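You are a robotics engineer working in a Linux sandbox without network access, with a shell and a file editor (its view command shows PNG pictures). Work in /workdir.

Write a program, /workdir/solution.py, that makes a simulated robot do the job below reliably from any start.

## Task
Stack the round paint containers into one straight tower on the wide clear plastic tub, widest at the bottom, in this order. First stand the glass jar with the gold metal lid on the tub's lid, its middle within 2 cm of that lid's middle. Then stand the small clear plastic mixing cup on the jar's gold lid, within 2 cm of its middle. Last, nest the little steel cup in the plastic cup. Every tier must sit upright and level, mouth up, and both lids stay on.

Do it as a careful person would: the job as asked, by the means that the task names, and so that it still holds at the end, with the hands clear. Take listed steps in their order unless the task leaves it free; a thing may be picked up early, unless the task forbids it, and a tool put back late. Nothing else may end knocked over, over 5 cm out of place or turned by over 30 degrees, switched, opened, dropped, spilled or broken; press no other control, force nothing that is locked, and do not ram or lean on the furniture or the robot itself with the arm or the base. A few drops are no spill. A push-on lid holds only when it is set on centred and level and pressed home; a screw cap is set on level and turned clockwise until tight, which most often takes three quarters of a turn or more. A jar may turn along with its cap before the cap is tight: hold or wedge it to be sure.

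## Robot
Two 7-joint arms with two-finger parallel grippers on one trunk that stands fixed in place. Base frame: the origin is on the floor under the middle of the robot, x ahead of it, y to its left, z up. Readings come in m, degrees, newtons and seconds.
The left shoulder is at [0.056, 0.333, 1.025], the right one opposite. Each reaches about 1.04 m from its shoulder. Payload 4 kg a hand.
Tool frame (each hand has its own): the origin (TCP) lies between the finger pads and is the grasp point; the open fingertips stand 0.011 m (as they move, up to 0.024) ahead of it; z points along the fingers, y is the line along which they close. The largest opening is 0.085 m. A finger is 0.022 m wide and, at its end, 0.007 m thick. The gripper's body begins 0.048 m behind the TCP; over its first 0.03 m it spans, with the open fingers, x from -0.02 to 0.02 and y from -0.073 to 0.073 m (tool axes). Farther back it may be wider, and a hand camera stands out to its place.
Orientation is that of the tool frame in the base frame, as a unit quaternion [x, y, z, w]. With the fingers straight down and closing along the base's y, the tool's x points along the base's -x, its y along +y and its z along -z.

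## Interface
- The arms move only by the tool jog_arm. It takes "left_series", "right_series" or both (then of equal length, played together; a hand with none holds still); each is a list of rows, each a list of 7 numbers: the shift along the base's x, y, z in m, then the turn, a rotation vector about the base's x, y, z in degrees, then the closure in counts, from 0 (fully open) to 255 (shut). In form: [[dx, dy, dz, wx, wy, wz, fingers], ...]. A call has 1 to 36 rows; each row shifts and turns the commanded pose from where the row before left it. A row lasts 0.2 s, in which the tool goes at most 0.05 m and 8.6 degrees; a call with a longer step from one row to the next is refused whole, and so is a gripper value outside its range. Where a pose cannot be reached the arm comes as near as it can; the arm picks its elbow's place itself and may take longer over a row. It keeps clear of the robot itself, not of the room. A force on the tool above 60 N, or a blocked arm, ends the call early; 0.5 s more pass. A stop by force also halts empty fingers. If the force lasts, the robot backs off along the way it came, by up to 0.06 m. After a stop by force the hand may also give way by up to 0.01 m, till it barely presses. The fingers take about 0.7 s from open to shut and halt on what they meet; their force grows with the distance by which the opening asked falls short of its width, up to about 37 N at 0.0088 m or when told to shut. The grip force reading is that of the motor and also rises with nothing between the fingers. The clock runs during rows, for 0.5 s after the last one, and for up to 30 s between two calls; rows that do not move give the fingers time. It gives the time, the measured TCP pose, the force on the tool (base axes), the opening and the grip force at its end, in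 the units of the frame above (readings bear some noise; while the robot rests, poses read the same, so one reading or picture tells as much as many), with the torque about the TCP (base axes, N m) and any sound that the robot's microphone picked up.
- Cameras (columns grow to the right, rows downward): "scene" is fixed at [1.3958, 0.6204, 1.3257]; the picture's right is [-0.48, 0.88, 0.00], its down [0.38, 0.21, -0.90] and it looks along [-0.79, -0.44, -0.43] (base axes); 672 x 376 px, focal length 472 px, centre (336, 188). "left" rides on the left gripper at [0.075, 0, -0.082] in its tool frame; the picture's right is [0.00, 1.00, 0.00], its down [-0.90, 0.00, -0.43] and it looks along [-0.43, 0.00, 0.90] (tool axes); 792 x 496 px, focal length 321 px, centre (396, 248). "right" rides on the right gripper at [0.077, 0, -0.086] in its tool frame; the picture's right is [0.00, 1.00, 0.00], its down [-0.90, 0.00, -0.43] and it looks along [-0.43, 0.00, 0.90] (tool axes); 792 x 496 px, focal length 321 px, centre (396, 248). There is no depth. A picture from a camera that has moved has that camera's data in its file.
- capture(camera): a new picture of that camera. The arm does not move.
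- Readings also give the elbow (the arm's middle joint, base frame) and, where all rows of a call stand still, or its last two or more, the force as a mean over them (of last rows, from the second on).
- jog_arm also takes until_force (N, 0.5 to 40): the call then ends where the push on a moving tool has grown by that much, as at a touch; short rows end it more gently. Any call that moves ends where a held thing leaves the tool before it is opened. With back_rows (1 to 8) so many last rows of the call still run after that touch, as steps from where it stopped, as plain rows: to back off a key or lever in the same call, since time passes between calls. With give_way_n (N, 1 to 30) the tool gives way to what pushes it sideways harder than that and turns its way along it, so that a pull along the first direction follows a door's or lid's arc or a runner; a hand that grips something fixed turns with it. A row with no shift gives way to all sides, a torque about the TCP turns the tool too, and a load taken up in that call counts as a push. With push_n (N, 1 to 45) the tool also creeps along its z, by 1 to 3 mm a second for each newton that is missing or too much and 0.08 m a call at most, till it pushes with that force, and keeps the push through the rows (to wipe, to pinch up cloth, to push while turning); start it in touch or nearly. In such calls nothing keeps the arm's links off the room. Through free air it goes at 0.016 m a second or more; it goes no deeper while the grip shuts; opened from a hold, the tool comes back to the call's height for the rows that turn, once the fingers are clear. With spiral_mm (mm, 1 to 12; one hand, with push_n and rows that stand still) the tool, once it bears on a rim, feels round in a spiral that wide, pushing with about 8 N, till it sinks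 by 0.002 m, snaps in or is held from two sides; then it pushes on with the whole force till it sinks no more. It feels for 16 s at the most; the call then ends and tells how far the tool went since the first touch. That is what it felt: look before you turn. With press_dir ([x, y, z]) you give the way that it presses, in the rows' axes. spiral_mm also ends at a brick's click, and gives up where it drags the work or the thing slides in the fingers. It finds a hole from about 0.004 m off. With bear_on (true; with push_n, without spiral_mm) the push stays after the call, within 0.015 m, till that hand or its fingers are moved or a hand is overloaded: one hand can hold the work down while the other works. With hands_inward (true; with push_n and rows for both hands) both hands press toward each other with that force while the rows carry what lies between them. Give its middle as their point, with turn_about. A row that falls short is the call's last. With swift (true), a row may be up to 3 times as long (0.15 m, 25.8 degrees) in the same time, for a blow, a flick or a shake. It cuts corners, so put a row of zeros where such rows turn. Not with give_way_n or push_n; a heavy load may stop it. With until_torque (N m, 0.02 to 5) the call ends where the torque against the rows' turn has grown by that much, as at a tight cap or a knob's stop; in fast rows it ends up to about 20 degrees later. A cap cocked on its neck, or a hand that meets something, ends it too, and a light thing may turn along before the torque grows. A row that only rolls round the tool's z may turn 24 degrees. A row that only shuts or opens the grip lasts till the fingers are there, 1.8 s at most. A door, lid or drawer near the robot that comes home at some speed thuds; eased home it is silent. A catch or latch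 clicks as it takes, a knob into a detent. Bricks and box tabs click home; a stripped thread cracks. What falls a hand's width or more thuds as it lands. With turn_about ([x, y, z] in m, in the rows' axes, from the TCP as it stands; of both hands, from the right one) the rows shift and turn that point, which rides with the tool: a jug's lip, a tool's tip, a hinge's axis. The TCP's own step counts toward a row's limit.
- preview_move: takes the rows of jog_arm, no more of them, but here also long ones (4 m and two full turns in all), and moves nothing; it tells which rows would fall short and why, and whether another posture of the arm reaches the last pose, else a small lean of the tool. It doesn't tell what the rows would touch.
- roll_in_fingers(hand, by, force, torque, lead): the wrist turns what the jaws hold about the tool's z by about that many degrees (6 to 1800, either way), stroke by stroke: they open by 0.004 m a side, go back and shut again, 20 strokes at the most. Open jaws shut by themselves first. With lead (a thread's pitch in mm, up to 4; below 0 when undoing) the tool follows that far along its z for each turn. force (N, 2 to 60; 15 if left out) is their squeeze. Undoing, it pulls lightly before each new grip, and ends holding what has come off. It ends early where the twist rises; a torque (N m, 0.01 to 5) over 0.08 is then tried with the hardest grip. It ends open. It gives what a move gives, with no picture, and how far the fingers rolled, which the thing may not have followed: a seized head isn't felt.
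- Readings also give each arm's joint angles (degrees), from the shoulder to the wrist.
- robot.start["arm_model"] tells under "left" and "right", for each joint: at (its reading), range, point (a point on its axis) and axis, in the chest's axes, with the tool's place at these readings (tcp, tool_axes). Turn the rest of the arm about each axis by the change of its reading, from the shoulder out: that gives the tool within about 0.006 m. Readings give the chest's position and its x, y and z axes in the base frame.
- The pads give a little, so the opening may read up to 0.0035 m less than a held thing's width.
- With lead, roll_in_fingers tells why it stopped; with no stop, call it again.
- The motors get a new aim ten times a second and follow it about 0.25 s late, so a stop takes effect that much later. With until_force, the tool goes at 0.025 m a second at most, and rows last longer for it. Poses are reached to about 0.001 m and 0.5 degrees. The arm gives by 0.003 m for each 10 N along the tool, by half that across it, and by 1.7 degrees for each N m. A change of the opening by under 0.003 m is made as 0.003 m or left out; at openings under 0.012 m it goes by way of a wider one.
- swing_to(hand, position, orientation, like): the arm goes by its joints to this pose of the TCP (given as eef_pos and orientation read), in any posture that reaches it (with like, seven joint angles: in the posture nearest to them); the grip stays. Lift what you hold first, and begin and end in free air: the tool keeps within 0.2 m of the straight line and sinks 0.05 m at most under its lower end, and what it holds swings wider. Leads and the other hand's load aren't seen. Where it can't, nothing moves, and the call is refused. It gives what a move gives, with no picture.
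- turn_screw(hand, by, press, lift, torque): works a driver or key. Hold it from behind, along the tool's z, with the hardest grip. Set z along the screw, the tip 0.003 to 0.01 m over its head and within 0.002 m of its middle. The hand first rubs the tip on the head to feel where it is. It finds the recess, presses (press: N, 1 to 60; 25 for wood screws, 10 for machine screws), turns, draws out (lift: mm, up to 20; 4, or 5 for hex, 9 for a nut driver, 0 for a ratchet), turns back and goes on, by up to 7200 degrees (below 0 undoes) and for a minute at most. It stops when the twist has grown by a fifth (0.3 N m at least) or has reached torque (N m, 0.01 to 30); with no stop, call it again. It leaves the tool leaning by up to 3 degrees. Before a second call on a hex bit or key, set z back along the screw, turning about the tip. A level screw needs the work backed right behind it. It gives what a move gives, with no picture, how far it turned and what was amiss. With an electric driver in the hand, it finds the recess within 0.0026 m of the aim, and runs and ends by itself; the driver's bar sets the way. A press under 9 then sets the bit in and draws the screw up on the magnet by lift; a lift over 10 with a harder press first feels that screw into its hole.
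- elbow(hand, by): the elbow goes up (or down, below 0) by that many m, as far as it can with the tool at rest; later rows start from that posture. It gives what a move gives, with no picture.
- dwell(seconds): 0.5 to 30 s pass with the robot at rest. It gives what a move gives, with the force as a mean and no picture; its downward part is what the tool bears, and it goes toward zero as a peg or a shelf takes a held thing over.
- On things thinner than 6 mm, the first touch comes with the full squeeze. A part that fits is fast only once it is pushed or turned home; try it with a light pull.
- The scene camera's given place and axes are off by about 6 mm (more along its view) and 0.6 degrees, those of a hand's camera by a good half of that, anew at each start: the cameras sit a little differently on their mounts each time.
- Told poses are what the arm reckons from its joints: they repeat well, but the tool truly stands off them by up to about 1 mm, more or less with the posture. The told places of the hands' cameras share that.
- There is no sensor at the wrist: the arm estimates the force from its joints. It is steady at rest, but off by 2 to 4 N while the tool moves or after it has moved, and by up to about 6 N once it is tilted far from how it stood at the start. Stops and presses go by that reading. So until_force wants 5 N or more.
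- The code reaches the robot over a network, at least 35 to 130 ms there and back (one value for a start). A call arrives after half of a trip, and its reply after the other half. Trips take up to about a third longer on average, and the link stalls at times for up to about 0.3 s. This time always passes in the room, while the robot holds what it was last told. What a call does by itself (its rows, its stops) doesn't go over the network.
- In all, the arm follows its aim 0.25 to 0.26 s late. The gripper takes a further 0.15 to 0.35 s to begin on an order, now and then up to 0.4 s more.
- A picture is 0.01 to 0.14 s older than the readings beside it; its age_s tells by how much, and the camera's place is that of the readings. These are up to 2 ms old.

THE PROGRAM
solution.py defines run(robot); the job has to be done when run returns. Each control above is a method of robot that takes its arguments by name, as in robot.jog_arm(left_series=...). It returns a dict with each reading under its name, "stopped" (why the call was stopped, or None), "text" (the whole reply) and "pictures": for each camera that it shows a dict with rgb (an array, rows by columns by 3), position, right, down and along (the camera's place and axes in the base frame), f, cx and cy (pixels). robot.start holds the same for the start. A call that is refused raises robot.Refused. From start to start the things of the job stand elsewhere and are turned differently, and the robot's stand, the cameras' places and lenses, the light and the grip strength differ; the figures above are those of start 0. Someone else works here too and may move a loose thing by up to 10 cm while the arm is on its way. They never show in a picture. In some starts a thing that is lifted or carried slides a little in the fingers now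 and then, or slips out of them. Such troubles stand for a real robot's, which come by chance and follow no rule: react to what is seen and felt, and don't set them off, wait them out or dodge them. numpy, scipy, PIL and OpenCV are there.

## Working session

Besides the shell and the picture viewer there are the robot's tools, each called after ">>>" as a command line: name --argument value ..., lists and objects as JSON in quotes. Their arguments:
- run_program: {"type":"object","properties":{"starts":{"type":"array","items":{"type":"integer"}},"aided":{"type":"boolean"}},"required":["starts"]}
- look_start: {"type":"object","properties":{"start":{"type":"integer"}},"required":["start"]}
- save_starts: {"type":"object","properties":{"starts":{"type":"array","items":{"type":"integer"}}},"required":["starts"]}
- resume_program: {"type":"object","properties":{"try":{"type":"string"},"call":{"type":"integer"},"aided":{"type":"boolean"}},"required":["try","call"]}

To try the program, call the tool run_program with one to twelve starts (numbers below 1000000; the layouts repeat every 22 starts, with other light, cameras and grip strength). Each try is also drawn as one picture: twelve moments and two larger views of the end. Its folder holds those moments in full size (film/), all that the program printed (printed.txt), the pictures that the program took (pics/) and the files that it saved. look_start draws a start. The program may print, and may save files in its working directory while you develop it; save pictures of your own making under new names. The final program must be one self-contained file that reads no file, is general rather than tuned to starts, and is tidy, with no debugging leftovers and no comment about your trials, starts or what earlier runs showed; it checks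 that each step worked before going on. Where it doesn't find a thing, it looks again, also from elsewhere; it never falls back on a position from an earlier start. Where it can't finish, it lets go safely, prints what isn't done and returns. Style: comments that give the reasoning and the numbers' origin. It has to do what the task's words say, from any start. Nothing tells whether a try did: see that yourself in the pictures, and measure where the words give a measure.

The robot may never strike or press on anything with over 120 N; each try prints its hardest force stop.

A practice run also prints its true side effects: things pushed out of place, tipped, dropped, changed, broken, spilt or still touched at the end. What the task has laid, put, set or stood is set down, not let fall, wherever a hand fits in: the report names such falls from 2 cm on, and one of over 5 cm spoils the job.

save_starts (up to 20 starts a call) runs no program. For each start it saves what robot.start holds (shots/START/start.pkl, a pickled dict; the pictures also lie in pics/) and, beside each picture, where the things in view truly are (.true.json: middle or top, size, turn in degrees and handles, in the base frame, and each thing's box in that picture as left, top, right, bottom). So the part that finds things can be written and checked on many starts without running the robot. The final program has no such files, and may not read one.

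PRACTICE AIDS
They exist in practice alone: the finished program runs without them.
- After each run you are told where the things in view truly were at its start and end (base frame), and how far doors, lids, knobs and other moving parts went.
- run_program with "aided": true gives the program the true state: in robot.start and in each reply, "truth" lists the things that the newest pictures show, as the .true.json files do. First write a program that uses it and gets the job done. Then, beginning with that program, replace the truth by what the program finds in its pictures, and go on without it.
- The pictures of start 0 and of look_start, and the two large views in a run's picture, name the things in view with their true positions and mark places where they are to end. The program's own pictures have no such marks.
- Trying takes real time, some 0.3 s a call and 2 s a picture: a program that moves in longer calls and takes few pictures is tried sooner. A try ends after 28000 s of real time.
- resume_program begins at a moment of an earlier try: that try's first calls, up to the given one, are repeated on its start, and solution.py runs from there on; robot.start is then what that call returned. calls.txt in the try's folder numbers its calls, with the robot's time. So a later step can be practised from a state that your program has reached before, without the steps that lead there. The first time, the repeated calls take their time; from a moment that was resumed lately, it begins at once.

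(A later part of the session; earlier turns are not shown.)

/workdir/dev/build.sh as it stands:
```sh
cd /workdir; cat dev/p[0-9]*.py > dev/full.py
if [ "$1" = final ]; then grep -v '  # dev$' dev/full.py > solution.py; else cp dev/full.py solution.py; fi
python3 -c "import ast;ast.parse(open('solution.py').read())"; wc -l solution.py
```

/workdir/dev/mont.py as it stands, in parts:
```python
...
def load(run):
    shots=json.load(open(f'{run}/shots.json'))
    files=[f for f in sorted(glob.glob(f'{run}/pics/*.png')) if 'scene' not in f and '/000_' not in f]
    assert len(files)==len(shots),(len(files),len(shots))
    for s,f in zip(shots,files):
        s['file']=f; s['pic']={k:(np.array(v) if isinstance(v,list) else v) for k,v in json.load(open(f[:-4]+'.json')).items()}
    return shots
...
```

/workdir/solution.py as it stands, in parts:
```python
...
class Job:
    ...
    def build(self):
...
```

>>> run_program --starts '[231,232,233,234,235,236,237,238,239,240,241]'

```text
start 231: the program ran to its end; ended at 179 s after 95 calls; force stops 0; side effects: none; picture: runs/032_start231/film.png
truly, at the start (base frame, m): waste paint jar middle [0.688, -0.1, 0.85], turned 67.0 degrees; rinsing tub's lid middle [0.548, 0.001, 0.887], turned -25.0 degrees; plastic mixing cup middle [0.726, 0.109, 0.821], turned 169.0 degrees; waste jar's lid middle [0.688, -0.1, 0.897], turned 67.0 degrees; small steel mixing cup middle [0.725, 0.234, 0.81], turned -10.0 degrees; rinsing tub middle [0.548, 0.001, 0.843], turned -25.0 degrees
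truly, at the end (base frame, m): waste paint jar middle [0.547, 0.0, 0.938], turned 81.0 degrees; rinsing tub's lid middle [0.548, 0.001, 0.887], turned -25.0 degrees; plastic mixing cup middle [0.546, 0.0, 1.012], turned 149.0 degrees; waste jar's lid middle [0.547, 0.0, 0.985], turned 81.0 degrees; small steel mixing cup middle [0.546, 0.0, 1.02], turned -31.0 degrees; sponge middle [0.8, -0.49, 0.816]

start 232: the program ran to its end; ended at 193 s after 101 calls; force stops 0; side effects: none; picture: runs/032_start232/film.png
truly, at the start (base frame, m): waste paint jar middle [0.776, 0.106, 0.85], turned 86.0 degrees; rinsing tub's lid middle [0.654, 0.051, 0.887], turned -152.0 degrees; plastic mixing cup middle [0.556, 0.313, 0.821], turned -101.0 degrees; waste jar's lid middle [0.776, 0.106, 0.897], turned 86.0 degrees; small steel mixing cup middle [0.763, 0.252, 0.81], turned -114.0 degrees
truly, at the end (base frame, m): waste paint jar middle [0.655, 0.053, 0.938], turned 68.0 degrees; rinsing tub's lid middle [0.654, 0.051, 0.887], turned -152.0 degrees; plastic mixing cup middle [0.655, 0.053, 1.012], turned -127.0 degrees; waste jar's lid middle [0.655, 0.053, 0.985], turned 68.0 degrees; small steel mixing cup middle [0.655, 0.054, 1.02], turned -128.0 degrees

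start 233: the program ran to its end; ended at 188 s after 100 calls; force stops 0; side effects: none; picture: runs/032_start233/film.png
truly, at the start (base frame, m): waste paint jar middle [0.69, -0.295, 0.85], turned -143.0 degrees; rinsing tub's lid middle [0.742, 0.199, 0.887], turned 94.0 degrees; plastic mixing cup middle [0.568, 0.29, 0.821], turned 10.0 degrees; waste jar's lid middle [0.69, -0.295, 0.897], turned -143.0 degrees; small steel mixing cup middle [0.645, 0.038, 0.81], turned -118.0 degrees
truly, at the end (base frame, m): waste paint jar middle [0.742, 0.197, 0.938], turned -108.0 degrees; rinsing tub's lid middle [0.742, 0.199, 0.887], turned 94.0 degrees; plastic mixing cup middle [0.741, 0.196, 1.012], turned 4.0 degrees; waste jar's lid middle [0.742, 0.197, 0.985], turned -108.0 degrees; small steel mixing cup middle [0.741, 0.197, 1.02], turned -104.0 degrees

start 234: the program ran to its end; ended at 529 s after 283 calls; force stops 0; side effects: steel cup tipped; picture: runs/032_start234/film.png
truly, at the start (base frame, m): waste paint jar middle [0.733, -0.192, 0.85], turned 151.0 degrees; rinsing tub's lid middle [0.581, -0.094, 0.887], turned 40.0 degrees; plastic mixing cup middle [0.688, 0.191, 0.821], turned -128.0 degrees; waste jar's lid middle [0.733, -0.192, 0.897], turned 151.0 degrees; small steel mixing cup middle [0.895, -0.024, 0.81], turned 153.0 degrees; rinsing tub middle [0.581, -0.094, 0.843], turned 40.0 degrees
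truly, at the end (base frame, m): waste paint jar middle [0.582, -0.096, 0.938], turned 164.0 degrees; rinsing tub's lid middle [0.581, -0.094, 0.887], turned 40.0 degrees; plastic mixing cup middle [0.582, -0.096, 1.012], turned -154.0 degrees; waste jar's lid middle [0.582, -0.096, 0.985], turned 164.0 degrees
truly, parts that move: outlet pressure needle turns from -135 (shut) to 135 (open) degrees: -63 at the start, -63 to -63 on the way, -63 at the end; pressure regulator knob turns from 0 (shut) to 300 (open) degrees: 120 at the start, 120 to 120 on the way, 120 at the end
the jar slid in the fingers; trying again
the left arm's move ended early (stopped in row 11 (left hand): the held thing left the tool; the commanded pose is now the measured one); trying again
the steel cup is not where it was seen; trying again
the steel cup is not where it was seen; trying again
stopping: cannot find the steel cup
not done: the steel cup is not on the plastic cup

start 235: the program ran to its end; ended at 218 s after 126 calls; force stops 0; side effects: none; picture: runs/032_start235/film.png
truly, at the start (base frame, m): waste paint jar middle [0.718, -0.353, 0.85], turned 54.0 degrees; rinsing tub's lid middle [0.634, 0.09, 0.887], turned 109.0 degrees; plastic mixing cup middle [0.465, 0.012, 0.821], turned 151.0 degrees; waste jar's lid middle [0.718, -0.353, 0.897], turned 54.0 degrees; small steel mixing cup middle [0.766, -0.053, 0.81], turned -110.0 degrees; rinsing tub middle [0.634, 0.09, 0.843], turned 109.0 degrees
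truly, at the end (base frame, m): waste paint jar middle [0.638, 0.091, 0.938], turned 88.0 degrees; rinsing tub's lid middle [0.634, 0.09, 0.887], turned 108.0 degrees; plastic mixing cup middle [0.638, 0.09, 1.012], turned 149.0 degrees; waste jar's lid middle [0.638, 0.091, 0.985], turned 88.0 degrees; small steel mixing cup middle [0.638, 0.09, 1.02], turned -103.0 degrees; sponge middle [0.75, -0.54, 0.816]; sanding block middle [0.755, 0.59, 0.815], turned -78.0 degrees
truly, parts that move: airbrush trigger slides from 0 (shut) to 2 (open) mm: -0 at the start, -0 to -0 on the way, -0 at the end
the jar slid in the fingers; trying again

start 236: the program ran to its end; ended at 183 s after 101 calls; force stops 0; side effects: none; picture: runs/032_start236/film.png
truly, at the start (base frame, m): waste paint jar middle [0.804, -0.203, 0.85], turned 50.0 degrees; rinsing tub's lid middle [0.773, 0.103, 0.887], turned 165.0 degrees; plastic mixing cup middle [0.623, 0.314, 0.821], turned 128.0 degrees; waste jar's lid middle [0.804, -0.203, 0.897], turned 50.0 degrees; small steel mixing cup middle [0.873, 0.338, 0.81], turned -80.0 degrees
truly, at the end (base frame, m): waste paint jar middle [0.772, 0.103, 0.938], turned 72.0 degrees; rinsing tub's lid middle [0.773, 0.103, 0.887], turned 165.0 degrees; plastic mixing cup middle [0.773, 0.104, 1.012], turned 134.0 degrees; waste jar's lid middle [0.772, 0.103, 0.985], turned 72.0 degrees; small steel mixing cup middle [0.773, 0.104, 1.02], turned -119.0 degrees
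truly, parts that move: pressure regulator knob turns from 0 (shut) to 300 (open) degrees: 120 at the start, 120 to 120 on the way, 120 at the end; compressor's power switch turns from -12 (shut) to 12 (open) degrees: 12 at the start, 12 to 12 on the way, 12 at the end; airbrush trigger slides from 0 (shut) to 2 (open) mm: -0 at the start, -0 to -0 on the way, -0 at the end

start 237: the program ran to its end; ended at 610 s after 345 calls; force stops 0; side effects: none; picture: runs/032_start237/film.png
truly, at the start (base frame, m): waste paint jar middle [0.653, -0.252, 0.85], turned -114.0 degrees; rinsing tub's lid middle [0.643, -0.101, 0.887], turned -106.0 degrees; plastic mixing cup middle [0.557, 0.005, 0.821], turned 145.0 degrees; waste jar's lid middle [0.653, -0.252, 0.897], turned -114.0 degrees; small steel mixing cup middle [0.687, 0.155, 0.81], turned 76.0 degrees; rinsing tub middle [0.643, -0.101, 0.843], turned -106.0 degrees
truly, at the end (base frame, m): waste paint jar middle [0.646, -0.102, 0.938], turned -107.0 degrees; rinsing tub's lid middle [0.643, -0.101, 0.887], turned -106.0 degrees; plastic mixing cup middle [0.646, -0.102, 1.012], turned 151.0 degrees; waste jar's lid middle [0.646, -0.102, 0.985], turned -107.0 degrees; small steel mixing cup middle [0.004, -0.323, 0.01], turned 29.0 degrees; sponge middle [0.8, -0.49, 0.816]
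truly, parts that move: outlet pressure needle turns from -135 (shut) to 135 (open) degrees: -63 at the start, -63 to -63 on the way, -63 at the end; pressure regulator knob turns from 0 (shut) to 300 (open) degrees: 120 at the start, 120 to 120 on the way, 120 at the end
the jar slid in the fingers; trying again
the jar slid in the fingers; trying again
the jar slid in the fingers; trying again
the right arm's move ended early (stopped in row 6 (right hand): the held thing left the tool; the commanded pose is now the measured one); trying again
the steel cup is not where it was seen; trying again
the steel cup is not where it was seen; trying again
stopping: cannot find the steel cup
not done: the steel cup is not on the plastic cup

start 238: the program ran to its end; ended at 211 s after 104 calls; force stops 0; side effects: none; picture: runs/032_start238/film.png
truly, at the start (base frame, m): waste paint jar middle [0.63, -0.369, 0.85], turned -25.0 degrees; rinsing tub's lid middle [0.592, 0.016, 0.887], turned 115.0 degrees; plastic mixing cup middle [0.551, 0.159, 0.821], turned -35.0 degrees; waste jar's lid middle [0.63, -0.369, 0.897], turned -25.0 degrees; small steel mixing cup middle [0.899, 0.046, 0.81], turned -151.0 degrees; rinsing tub middle [0.592, 0.016, 0.843], turned 115.0 degrees
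truly, at the end (base frame, m): waste paint jar middle [0.593, 0.016, 0.938], turned 12.0 degrees; rinsing tub's lid middle [0.592, 0.016, 0.887], turned 115.0 degrees; plastic mixing cup middle [0.592, 0.015, 1.012], turned -43.0 degrees; waste jar's lid middle [0.593, 0.016, 0.985], turned 12.0 degrees; small steel mixing cup middle [0.591, 0.015, 1.02], turned -115.0 degrees

start 239: the program ran to its end; ended at 199 s after 98 calls; force stops 0; side effects: none; picture: runs/032_start239/film.png
truly, at the start (base frame, m): waste paint jar middle [0.727, -0.5, 0.85], turned 155.0 degrees; rinsing tub's lid middle [0.7, -0.024, 0.887], turned 161.0 degrees; plastic mixing cup middle [0.801, 0.004, 0.821], turned -89.0 degrees; waste jar's lid middle [0.727, -0.5, 0.897], turned 155.0 degrees; small steel mixing cup middle [0.769, -0.159, 0.81], turned 129.0 degrees; rinsing tub middle [0.7, -0.024, 0.843], turned 161.0 degrees
truly, at the end (base frame, m): waste paint jar middle [0.7, -0.025, 0.938], turned -165.0 degrees; rinsing tub's lid middle [0.7, -0.024, 0.887], turned 161.0 degrees; plastic mixing cup middle [0.7, -0.024, 1.012], turned -35.0 degrees; waste jar's lid middle [0.7, -0.025, 0.985], turned -165.0 degrees; small steel mixing cup middle [0.699, -0.024, 1.02], turned 108.0 degrees

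start 240: the program ran to its end; ended at 229 s after 121 calls; force stops 0; side effects: none; picture: runs/032_start240/film.png
truly, at the start (base frame, m): waste paint jar middle [0.56, -0.274, 0.85], turned -105.0 degrees; rinsing tub's lid middle [0.553, 0.048, 0.887], turned 96.0 degrees; plastic mixing cup middle [0.775, 0.172, 0.821], turned -155.0 degrees; waste jar's lid middle [0.56, -0.274, 0.897], turned -105.0 degrees; small steel mixing cup middle [0.817, 0.026, 0.81], turned 106.0 degrees; rinsing tub middle [0.553, 0.048, 0.843], turned 96.0 degrees
truly, at the end (base frame, m): waste paint jar middle [0.554, 0.047, 0.938], turned -70.0 degrees; rinsing tub's lid middle [0.553, 0.048, 0.887], turned 96.0 degrees; plastic mixing cup middle [0.554, 0.047, 1.012], turned -173.0 degrees; waste jar's lid middle [0.554, 0.047, 0.985], turned -70.0 degrees; small steel mixing cup middle [0.554, 0.048, 1.019], turned 115.0 degrees; sponge middle [0.75, -0.39, 0.816]; wiping rag middle [0.793, -0.585, 0.812], its own corners [[0.718, -0.514, 0.803], [0.715, -0.523, 0.809], [0.705, -0.529, 0.814], [0.726, -0.513, 0.82]], 27% lying open
the jar slid in the fingers; trying again

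start 241: the program ran to its end; ended at 202 s after 116 calls; force stops 0; side effects: none; picture: runs/032_start241/film.png
truly, at the start (base frame, m): waste paint jar middle [0.71, -0.261, 0.85], turned 67.0 degrees; rinsing tub's lid middle [0.637, 0.085, 0.887], turned 50.0 degrees; plastic mixing cup middle [0.551, 0.258, 0.821], turned -61.0 degrees; waste jar's lid middle [0.71, -0.261, 0.897], turned 67.0 degrees; small steel mixing cup middle [0.746, 0.237, 0.81], turned 78.0 degrees; rinsing tub middle [0.637, 0.085, 0.843], turned 50.0 degrees
truly, at the end (base frame, m): waste paint jar middle [0.639, 0.084, 0.938], turned 97.0 degrees; rinsing tub's lid middle [0.637, 0.085, 0.887], turned 50.0 degrees; plastic mixing cup middle [0.639, 0.084, 1.012], turned -88.0 degrees; waste jar's lid middle [0.639, 0.083, 0.985], turned 97.0 degrees; small steel mixing cup middle [0.638, 0.084, 1.02], turned 56.0 degrees; sponge middle [0.8, -0.44, 0.816]
truly, parts that move: airbrush trigger slides from 0 (shut) to 2 (open) mm: -0 at the start, -0 to -0 on the way, -0 at the end
```

```bash
cd /workdir && for r in 234 237; do python3 - $r <<'E'
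import sys,glob,json
d=f'runs/032_start{sys.argv[1]}/'
calls=[l.split() for l in open(d+'calls.txt')]
pics=[f for f in sorted(glob.glob(d+'pics/*.png')) if '/000_' not in f]
caps=[c for c in calls if c[3]=='capture']
print(d,len(pics),len(caps))
for i,(f,c) in enumerate(zip(pics,caps)):
    if 8<=i<46:
        j=json.load(open(f[:-4]+'.json')); print(i,c[0],c[1],f.split('/')[-1],j['position'],[round(a,2) for a in j['along']])
E
done
```

```text
runs/032_start234/ 102 102
8 24 75.6 031_right.png [0.7556, -0.1846, 1.0688] [0.08, 0.01, -1.0]
9 26 76.9 034_right.png [0.7565, -0.1854, 1.0405] [0.08, 0.01, -1.0]
10 29 81.0 037_right.png [0.7569, -0.1849, 0.9837] [0.07, 0.01, -1.0]
11 32 84.2 041_right.png [0.7569, -0.1839, 1.0155] [0.08, 0.01, -1.0]
12 43 102.6 055_right.png [0.7465, -0.1875, 1.0721] [0.16, 0.03, -0.99]
13 45 103.9 057_right.png [0.7464, -0.1874, 1.0438] [0.16, 0.03, -0.99]
14 48 107.7 061_right.png [0.7465, -0.188, 0.9876] [0.16, 0.03, -0.99]
15 51 110.6 064_right.png [0.7466, -0.1873, 1.018] [0.16, 0.03, -0.99]
16 55 116.5 069_right.png [0.5948, -0.224, 1.0905] [0.15, 0.06, -0.99]
17 56 116.6 070_right.png [0.5948, -0.2239, 1.0907] [0.15, 0.06, -0.99]
18 61 127.5 077_right.png [0.5937, -0.0891, 1.1504] [0.15, 0.06, -0.99]
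19 67 139.0 084_left.png [0.7071, 0.1878, 1.0151] [0.07, -0.02, -1.0]
20 69 140.3 086_left.png [0.7067, 0.1881, 0.9875] [0.07, -0.02, -1.0]
21 72 143.3 089_left.png [0.7069, 0.1881, 0.9539] [0.07, -0.02, -1.0]
22 75 146.9 093_left.png [0.707, 0.1878, 0.9839] [0.07, -0.02, -1.0]
23 79 153.8 098_left.png [0.5433, -0.0637, 1.1619] [0.05, -0.04, -1.0]
24 80 154.0 099_left.png [0.5433, -0.0637, 1.1621] [0.05, -0.04, -1.0]
25 86 165.7 106_left.png [0.5964, -0.1071, 1.1972] [0.06, -0.05, -1.0]
26 90 173.0 111_left.png [0.8789, -0.0157, 0.9984] [0.31, -0.13, -0.94]
27 92 174.3 113_left.png [0.879, -0.0158, 0.97] [0.31, -0.13, -0.94]
28 97 179.7 118_left.png [0.8793, -0.0172, 0.9478] [0.31, -0.13, -0.94]
29 100 182.6 122_left.png [0.8794, -0.0172, 0.9776] [0.31, -0.13, -0.94]
30 106 195.8 129_left.png [0.6182, 0.3335, 1.2134] [0.06, 0.04, -1.0]
31 108 198.0 131_left.png [0.7532, 0.2002, 1.216] [0.24, 0.0, -0.97]
32 110 200.1 133_left.png [0.6435, 0.1455, 1.215] [0.27, -0.19, -0.94]
33 112 202.6 135_left.png [0.5654, 0.1609, 1.2303] [-0.23, 0.0, -0.97]
34 115 209.3 139_right.png [0.6174, -0.3344, 1.2122] [0.07, -0.04, -1.0]
35 117 211.6 141_right.png [0.7522, -0.2008, 1.2148] [0.25, 0.0, -0.97]
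36 119 214.4 143_right.png [0.6445, -0.1439, 1.2147] [0.27, 0.2, -0.94]
37 121 216.9 145_right.png [0.5649, -0.1605, 1.2296] [-0.23, 0.01, -0.97]
38 124 231.4 149_left.png [0.6175, 0.3949, 1.2132] [0.06, 0.04, -1.0]
39 126 233.7 152_left.png [0.7522, 0.2614, 1.2152] [0.25, 0.0, -0.97]
40 128 236.5 154_left.png [0.6426, 0.2041, 1.2149] [0.28, -0.19, -0.94]
41 130 239.1 156_left.png [0.5656, 0.2201, 1.2301] [-0.23, 0.0, -0.97]
42 133 243.6 159_right.png [0.6174, -0.3929, 1.2117] [0.07, -0.04, -1.0]
43 135 246.7 162_right.png [0.7518, -0.2607, 1.2139] [0.25, 0.01, -0.97]
44 137 248.7 164_right.png [0.6429, -0.2047, 1.2145] [0.27, 0.19, -0.94]
45 139 251.2 166_right.png [0.565, -0.2203, 1.2294] [-0.23, 0.0, -0.97]
runs/032_start237/ 112 112
8 24 75.0 031_right.png [0.6741, -0.2452, 1.0704] [0.08, 0.03, -1.0]
9 26 76.3 034_right.png [0.675, -0.246, 1.042] [0.08, 0.03, -1.0]
10 29 80.4 037_right.png [0.6751, -0.2459, 0.9858] [0.08, 0.03, -1.0]
11 32 83.5 041_right.png [0.6752, -0.2466, 1.0176] [0.08, 0.03, -1.0]
12 47 104.8 060_right.png [0.6668, -0.2463, 1.0724] [0.15, 0.06, -0.99]
13 49 106.1 062_right.png [0.6665, -0.2434, 1.0439] [0.15, 0.05, -0.99]
14 53 111.0 067_right.png [0.6653, -0.2458, 0.9888] [0.15, 0.05, -0.99]
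15 56 114.2 070_right.png [0.6653, -0.2463, 1.0189] [0.15, 0.05, -0.99]
16 67 131.1 083_right.png [0.6844, -0.2419, 1.0668] [-0.01, 0.01, -1.0]
17 69 132.5 086_right.png [0.6846, -0.2394, 1.0389] [-0.01, 0.0, -1.0]
18 73 137.6 090_right.png [0.6844, -0.2384, 0.9818] [-0.01, 0.01, -1.0]
19 76 140.7 094_right.png [0.6842, -0.2394, 1.0129] [-0.01, 0.01, -1.0]
20 91 162.1 111_right.png [0.6562, -0.246, 1.073] [0.23, 0.07, -0.97]
21 93 163.5 113_right.png [0.655, -0.2475, 1.0445] [0.23, 0.07, -0.97]
22 96 167.4 117_right.png [0.6544, -0.2474, 0.9903] [0.23, 0.07, -0.97]
23 99 170.6 120_right.png [0.6544, -0.2473, 1.0208] [0.23, 0.07, -0.97]
24 103 175.7 125_right.png [0.6297, -0.2404, 1.0949] [0.23, 0.08, -0.97]
25 104 175.9 126_right.png [0.6297, -0.2404, 1.0951] [0.23, 0.08, -0.97]
26 109 187.1 132_right.png [0.6467, -0.1008, 1.1516] [0.23, 0.08, -0.97]
27 115 199.9 139_left.png [0.5747, -0.0078, 1.0161] [0.06, -0.04, -1.0]
28 120 206.7 145_left.png [0.5479, -0.0571, 1.0174] [0.12, -0.1, -0.99]
29 126 221.2 152_right.png [0.5499, -0.0687, 1.0153] [0.08, 0.03, -1.0]
30 128 222.6 154_right.png [0.5492, -0.0692, 0.9875] [0.08, 0.03, -1.0]
31 132 226.8 158_right.png [0.5502, -0.0692, 0.9542] [0.08, 0.03, -1.0]
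32 135 230.7 161_right.png [0.5502, -0.0681, 0.9844] [0.08, 0.03, -1.0]
33 139 236.5 166_right.png [0.5996, -0.1205, 1.1627] [0.07, 0.03, -1.0]
34 140 236.7 167_right.png [0.5995, -0.1205, 1.1628] [0.08, 0.03, -1.0]
35 145 247.8 173_right.png [0.6639, -0.0951, 1.196] [0.08, 0.03, -1.0]
36 149 254.2 177_right.png [0.7019, 0.1654, 0.9951] [0.06, 0.05, -1.0]
37 151 255.6 179_right.png [0.7018, 0.1653, 0.9668] [0.06, 0.05, -1.0]
38 158 262.4 187_right.png [0.701, 0.1649, 0.9458] [0.06, 0.05, -1.0]
39 161 265.5 190_right.png [0.7013, 0.1649, 0.9765] [0.06, 0.05, -1.0]
40 168 280.2 198_left.png [0.6197, 0.3326, 1.2134] [0.06, 0.04, -1.0]
41 170 282.5 200_left.png [0.7542, 0.2006, 1.2161] [0.25, -0.0, -0.97]
42 172 284.6 202_left.png [0.6448, 0.1433, 1.2163] [0.27, -0.19, -0.94]
43 174 287.1 204_left.png [0.5668, 0.1596, 1.231] [-0.23, -0.0, -0.97]
44 177 292.5 208_right.png [0.6186, -0.3339, 1.2118] [0.07, -0.05, -1.0]
45 179 294.8 210_right.png [0.7529, -0.2008, 1.2149] [0.25, -0.01, -0.97]
```

View /workdir/runs/032_start234/film.png

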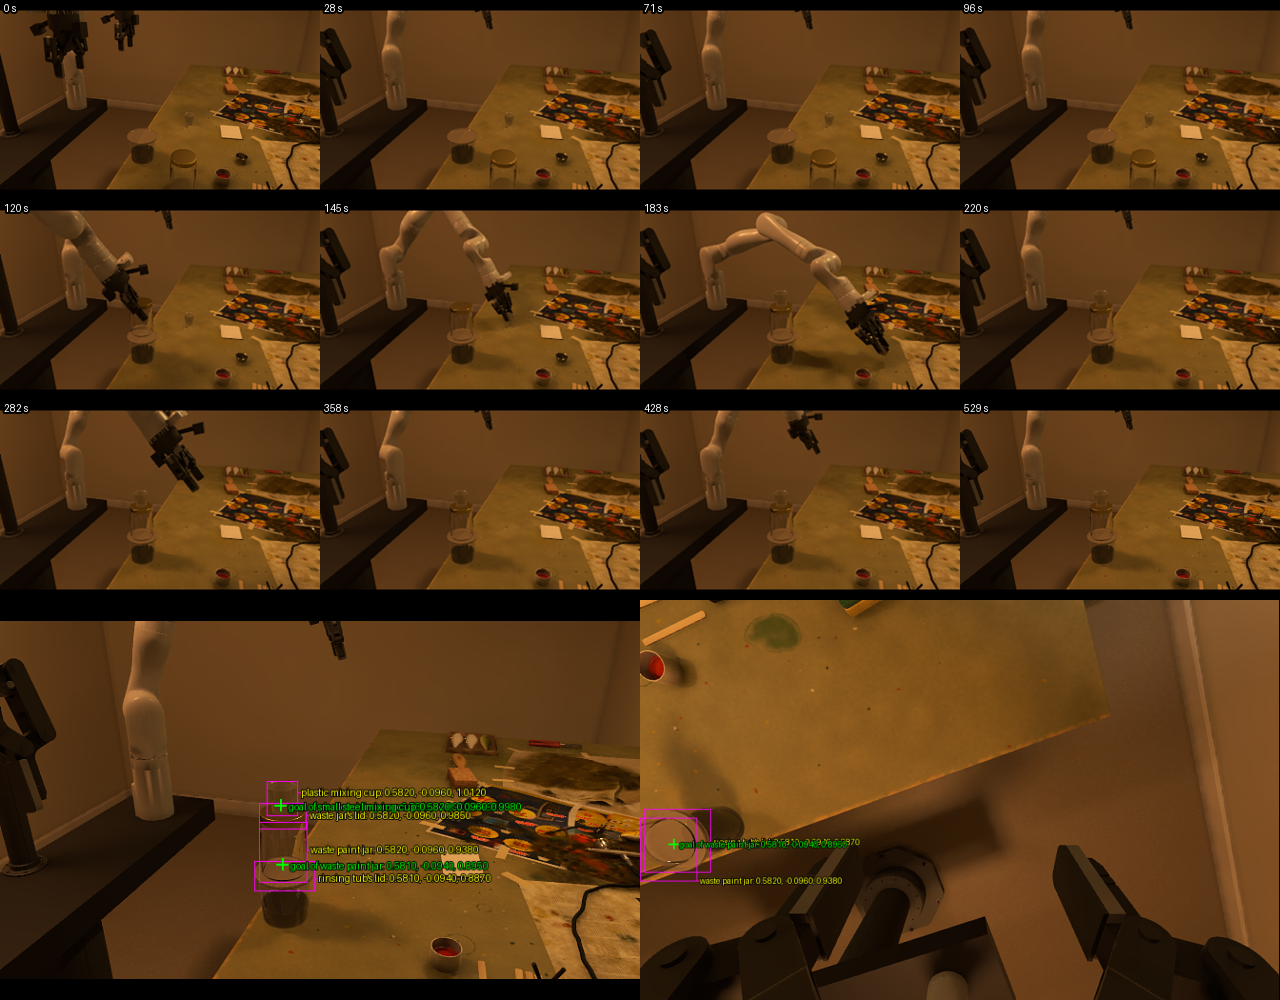

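```bash
cd /workdir && python3 - <<'E'
import cv2,numpy as np
L=[('234','118_left'),('234','122_left'),('234','131_left'),('234','141_right'),('237','187_right'),('237','190_right')]
ims=[]
for r,n in L:
    im=cv2.imread(f'runs/032_start{r}/pics/{n}.png'); im=(255*(im/255.)**0.7).astype('uint8'); cv2.putText(im,r+' '+n,(5,15),0,0.5,(255,255,255)); ims.append(im)
cv2.imwrite('/tmp/m.png',np.vstack([np.hstack(ims[i:i+2]) for i in range(0,6,2)]))
E
sed -n 92,106p runs/032_start234/calls.txt | tr '\n' ';'; echo; sed -n 151,168p runs/032_start237/calls.txt | tr '\n' ';'
```

```text
92 174.3 s capture;93 175.4 s jog_arm;94 177.0 s jog_arm;95 177.9 s jog_arm;96 179.7 s jog_arm;97 179.7 s capture;98 181.2 s jog_arm;99 182.5 s jog_arm;100 182.6 s capture;101 186.4 s jog_arm;102 191.0 s jog_arm;103 192.6 s jog_arm;104 193.5 s jog_arm;105 195.7 s jog_arm;106 195.8 s capture;
151 255.6 s capture;152 256.6 s jog_arm;153 258.2 s jog_arm;154 259.2 s jog_arm;155 260.2 s jog_arm;156 261.2 s jog_arm;157 262.3 s jog_arm;158 262.4 s capture;159 264.0 s jog_arm;160 265.4 s jog_arm;161 265.5 s capture;162 269.3 s jog_arm;163 270.8 s jog_arm;164 272.4 s jog_arm;165 276.4 s jog_arm;166 278.0 s jog_arm;167 280.2 s jog_arm;168 280.2 s capture;
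```

View /tmp/m.png

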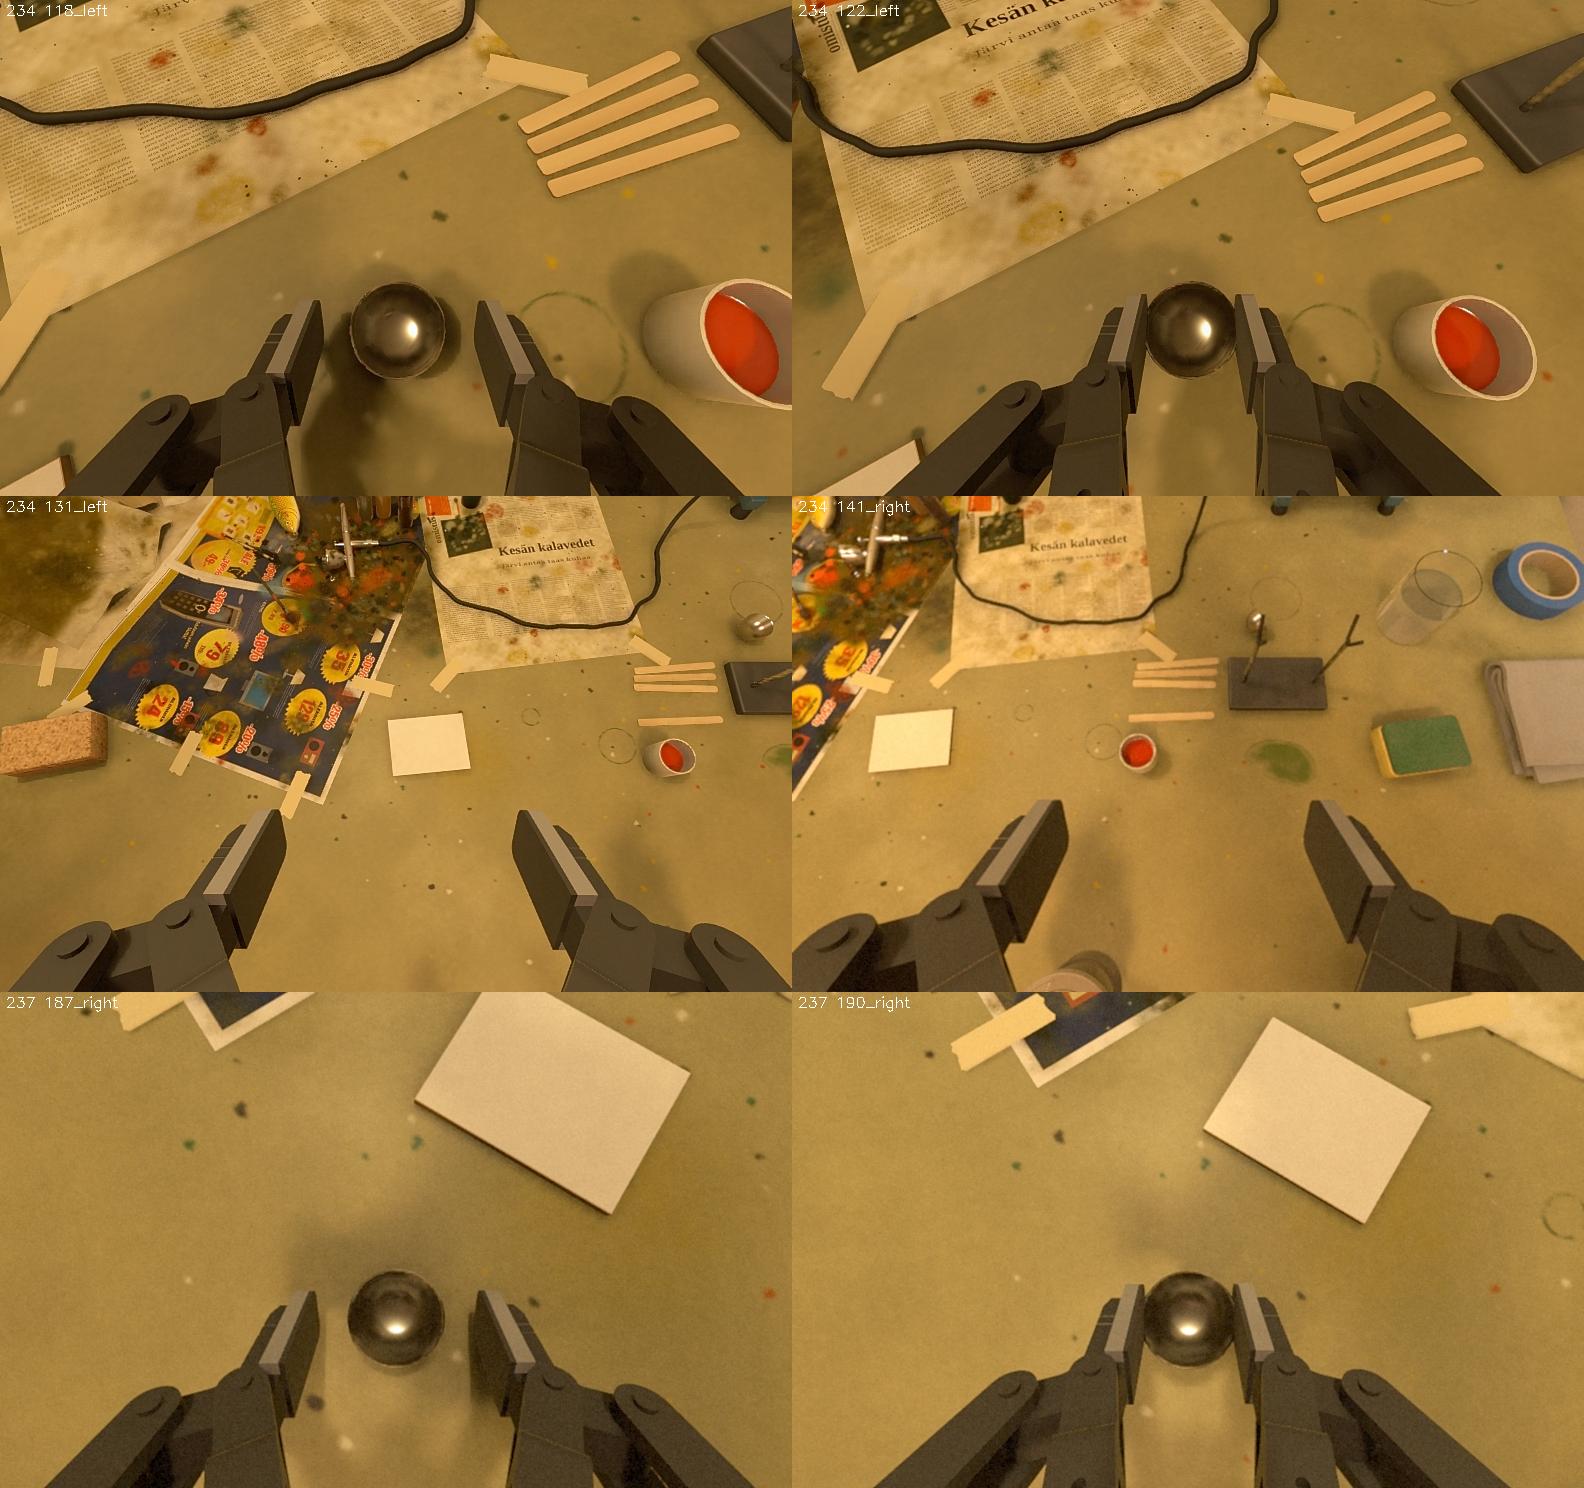

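```bash
cd /workdir && cat > dev/short.sh <<'E'
cd /workdir; sh dev/build.sh
sed -i 's/self.shifts = \[0.0, 0.06, -0.06, 0.15\] \* 2/self.shifts = [0.0, 0.06, -0.06]/' solution.py
grep -n "self.shifts = " solution.py
E
sh dev/short.sh
```

```text
1124 solution.py
666:        self.shifts = [0.0, 0.06, -0.06]  # of the viewpoints, for each further survey
```

>>> run_program --starts '[234,237,235,240,227]' --aided true

```text
start 234: the program ran to its end; ended at 210 s after 117 calls; force stops 0; side effects: none; picture: runs/033_start234/film.png
truly, at the start (base frame, m): waste paint jar middle [0.733, -0.192, 0.85], turned 151.0 degrees; rinsing tub's lid middle [0.581, -0.094, 0.887], turned 40.0 degrees; plastic mixing cup middle [0.688, 0.191, 0.821], turned -128.0 degrees; waste jar's lid middle [0.733, -0.192, 0.897], turned 151.0 degrees; small steel mixing cup middle [0.895, -0.024, 0.81], turned 153.0 degrees; rinsing tub middle [0.581, -0.094, 0.843], turned 40.0 degrees
truly, at the end (base frame, m): waste paint jar middle [0.582, -0.095, 0.938], turned 164.0 degrees; rinsing tub's lid middle [0.581, -0.094, 0.887], turned 40.0 degrees; plastic mixing cup middle [0.581, -0.094, 1.012], turned -152.0 degrees; waste jar's lid middle [0.582, -0.095, 0.985], turned 164.0 degrees; small steel mixing cup middle [0.581, -0.095, 1.02], turned 136.0 degrees
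[('plastic', 0), ('small s', 2)]

start 237: the program ran to its end; ended at 317 s after 127 calls; force stops 0; side effects: waste jar/cap on the floor; waste jar broken; waste jar/cap was pushed out of place; picture: runs/033_start237/film.png
truly, at the start (base frame, m): waste paint jar middle [0.653, -0.252, 0.85], turned -114.0 degrees; rinsing tub's lid middle [0.643, -0.101, 0.887], turned -106.0 degrees; plastic mixing cup middle [0.557, 0.005, 0.821], turned 145.0 degrees; waste jar's lid middle [0.653, -0.252, 0.897], turned -114.0 degrees; small steel mixing cup middle [0.687, 0.155, 0.81], turned 76.0 degrees; rinsing tub middle [0.643, -0.101, 0.843], turned -106.0 degrees
truly, at the end (base frame, m): waste paint jar middle [8.401, -4.837, -60.001], turned -114.0 degrees; rinsing tub's lid middle [0.643, -0.101, 0.887], turned -106.0 degrees; plastic mixing cup middle [0.557, 0.005, 0.821], turned 145.0 degrees; waste jar's lid middle [0.189, -0.192, 0.006], turned -149.0 degrees; small steel mixing cup middle [0.687, 0.155, 0.81], turned 76.0 degrees; sponge middle [0.803, -0.49, 0.816]
the right arm's move ended early (stopped in row 6 (right hand): the held thing left the tool; the commanded pose is now the measured one); trying again
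the jar has fallen over
the right arm's move ended early (stopped in row 6 (right hand): the held thing left the tool; the commanded pose is now the measured one); trying again
stopping: cannot find the jar
not done: the jar is not on the tub
not done: the plastic cup is not on the jar
not done: the steel cup is not on the plastic cup
[('plastic', 0), ('small s', 0)]

start 235: the program ran to its end; ended at 215 s after 115 calls; force stops 0; side effects: none; picture: runs/033_start235/film.png
truly, at the start (base frame, m): waste paint jar middle [0.718, -0.353, 0.85], turned 54.0 degrees; rinsing tub's lid middle [0.634, 0.09, 0.887], turned 109.0 degrees; plastic mixing cup middle [0.465, 0.012, 0.821], turned 151.0 degrees; waste jar's lid middle [0.718, -0.353, 0.897], turned 54.0 degrees; small steel mixing cup middle [0.766, -0.053, 0.81], turned -110.0 degrees; rinsing tub middle [0.634, 0.09, 0.843], turned 109.0 degrees
truly, at the end (base frame, m): waste paint jar middle [0.635, 0.088, 0.938], turned 91.0 degrees; rinsing tub's lid middle [0.634, 0.09, 0.887], turned 109.0 degrees; plastic mixing cup middle [0.639, 0.091, 1.012], turned 162.0 degrees; waste jar's lid middle [0.635, 0.088, 0.985], turned 91.0 degrees; small steel mixing cup middle [0.638, 0.091, 1.02], turned -162.0 degrees; sponge middle [0.75, -0.54, 0.816]; sanding block middle [0.755, 0.59, 0.815], turned -78.0 degrees
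truly, parts that move: airbrush trigger slides from 0 (shut) to 2 (open) mm: -0 at the start, -0 to -0 on the way, -0 at the end
[('plastic', 0), ('small s', 3)]

start 240: the program ran to its end; ended at 197 s after 100 calls; force stops 0; side effects: none; picture: runs/033_start240/film.png
truly, at the start (base frame, m): waste paint jar middle [0.56, -0.274, 0.85], turned -105.0 degrees; rinsing tub's lid middle [0.553, 0.048, 0.887], turned 96.0 degrees; plastic mixing cup middle [0.775, 0.172, 0.821], turned -155.0 degrees; waste jar's lid middle [0.56, -0.274, 0.897], turned -105.0 degrees; small steel mixing cup middle [0.817, 0.026, 0.81], turned 106.0 degrees; rinsing tub middle [0.553, 0.048, 0.843], turned 96.0 degrees
truly, at the end (base frame, m): waste paint jar middle [0.552, 0.046, 0.938], turned -68.0 degrees; rinsing tub's lid middle [0.553, 0.048, 0.887], turned 96.0 degrees; plastic mixing cup middle [0.553, 0.049, 1.012], turned -174.0 degrees; waste jar's lid middle [0.552, 0.046, 0.985], turned -68.0 degrees; small steel mixing cup middle [0.553, 0.049, 1.02], turned 113.0 degrees; sponge middle [0.75, -0.39, 0.816]; wiping rag middle [0.793, -0.585, 0.812], its own corners [[0.718, -0.514, 0.803], [0.715, -0.523, 0.809], [0.705, -0.529, 0.814], [0.726, -0.513, 0.82]], 27% lying open
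[('plastic', 0), ('small s', 2)]

start 227: the program ran to its end; ended at 263 s after 147 calls; force stops 0; side effects: none; picture: runs/033_start227/film.png
truly, at the start (base frame, m): waste paint jar middle [0.679, -0.239, 0.85], turned -37.0 degrees; rinsing tub's lid middle [0.708, 0.177, 0.887], turned 147.0 degrees; plastic mixing cup middle [0.776, 0.489, 0.821], turned 141.0 degrees; waste jar's lid middle [0.679, -0.239, 0.897], turned -37.0 degrees; small steel mixing cup middle [0.711, 0.328, 0.81], turned -131.0 degrees
truly, at the end (base frame, m): waste paint jar middle [0.709, 0.178, 0.938], turned -14.0 degrees; rinsing tub's lid middle [0.708, 0.177, 0.887], turned 148.0 degrees; plastic mixing cup middle [0.707, 0.178, 1.012], turned 119.0 degrees; waste jar's lid middle [0.709, 0.178, 0.985], turned -14.0 degrees; small steel mixing cup middle [0.706, 0.178, 1.02], turned -133.0 degrees
the jar slid in the fingers; trying again
the jar slid in the fingers; trying again
[('plastic', 0), ('small s', 3)]
```

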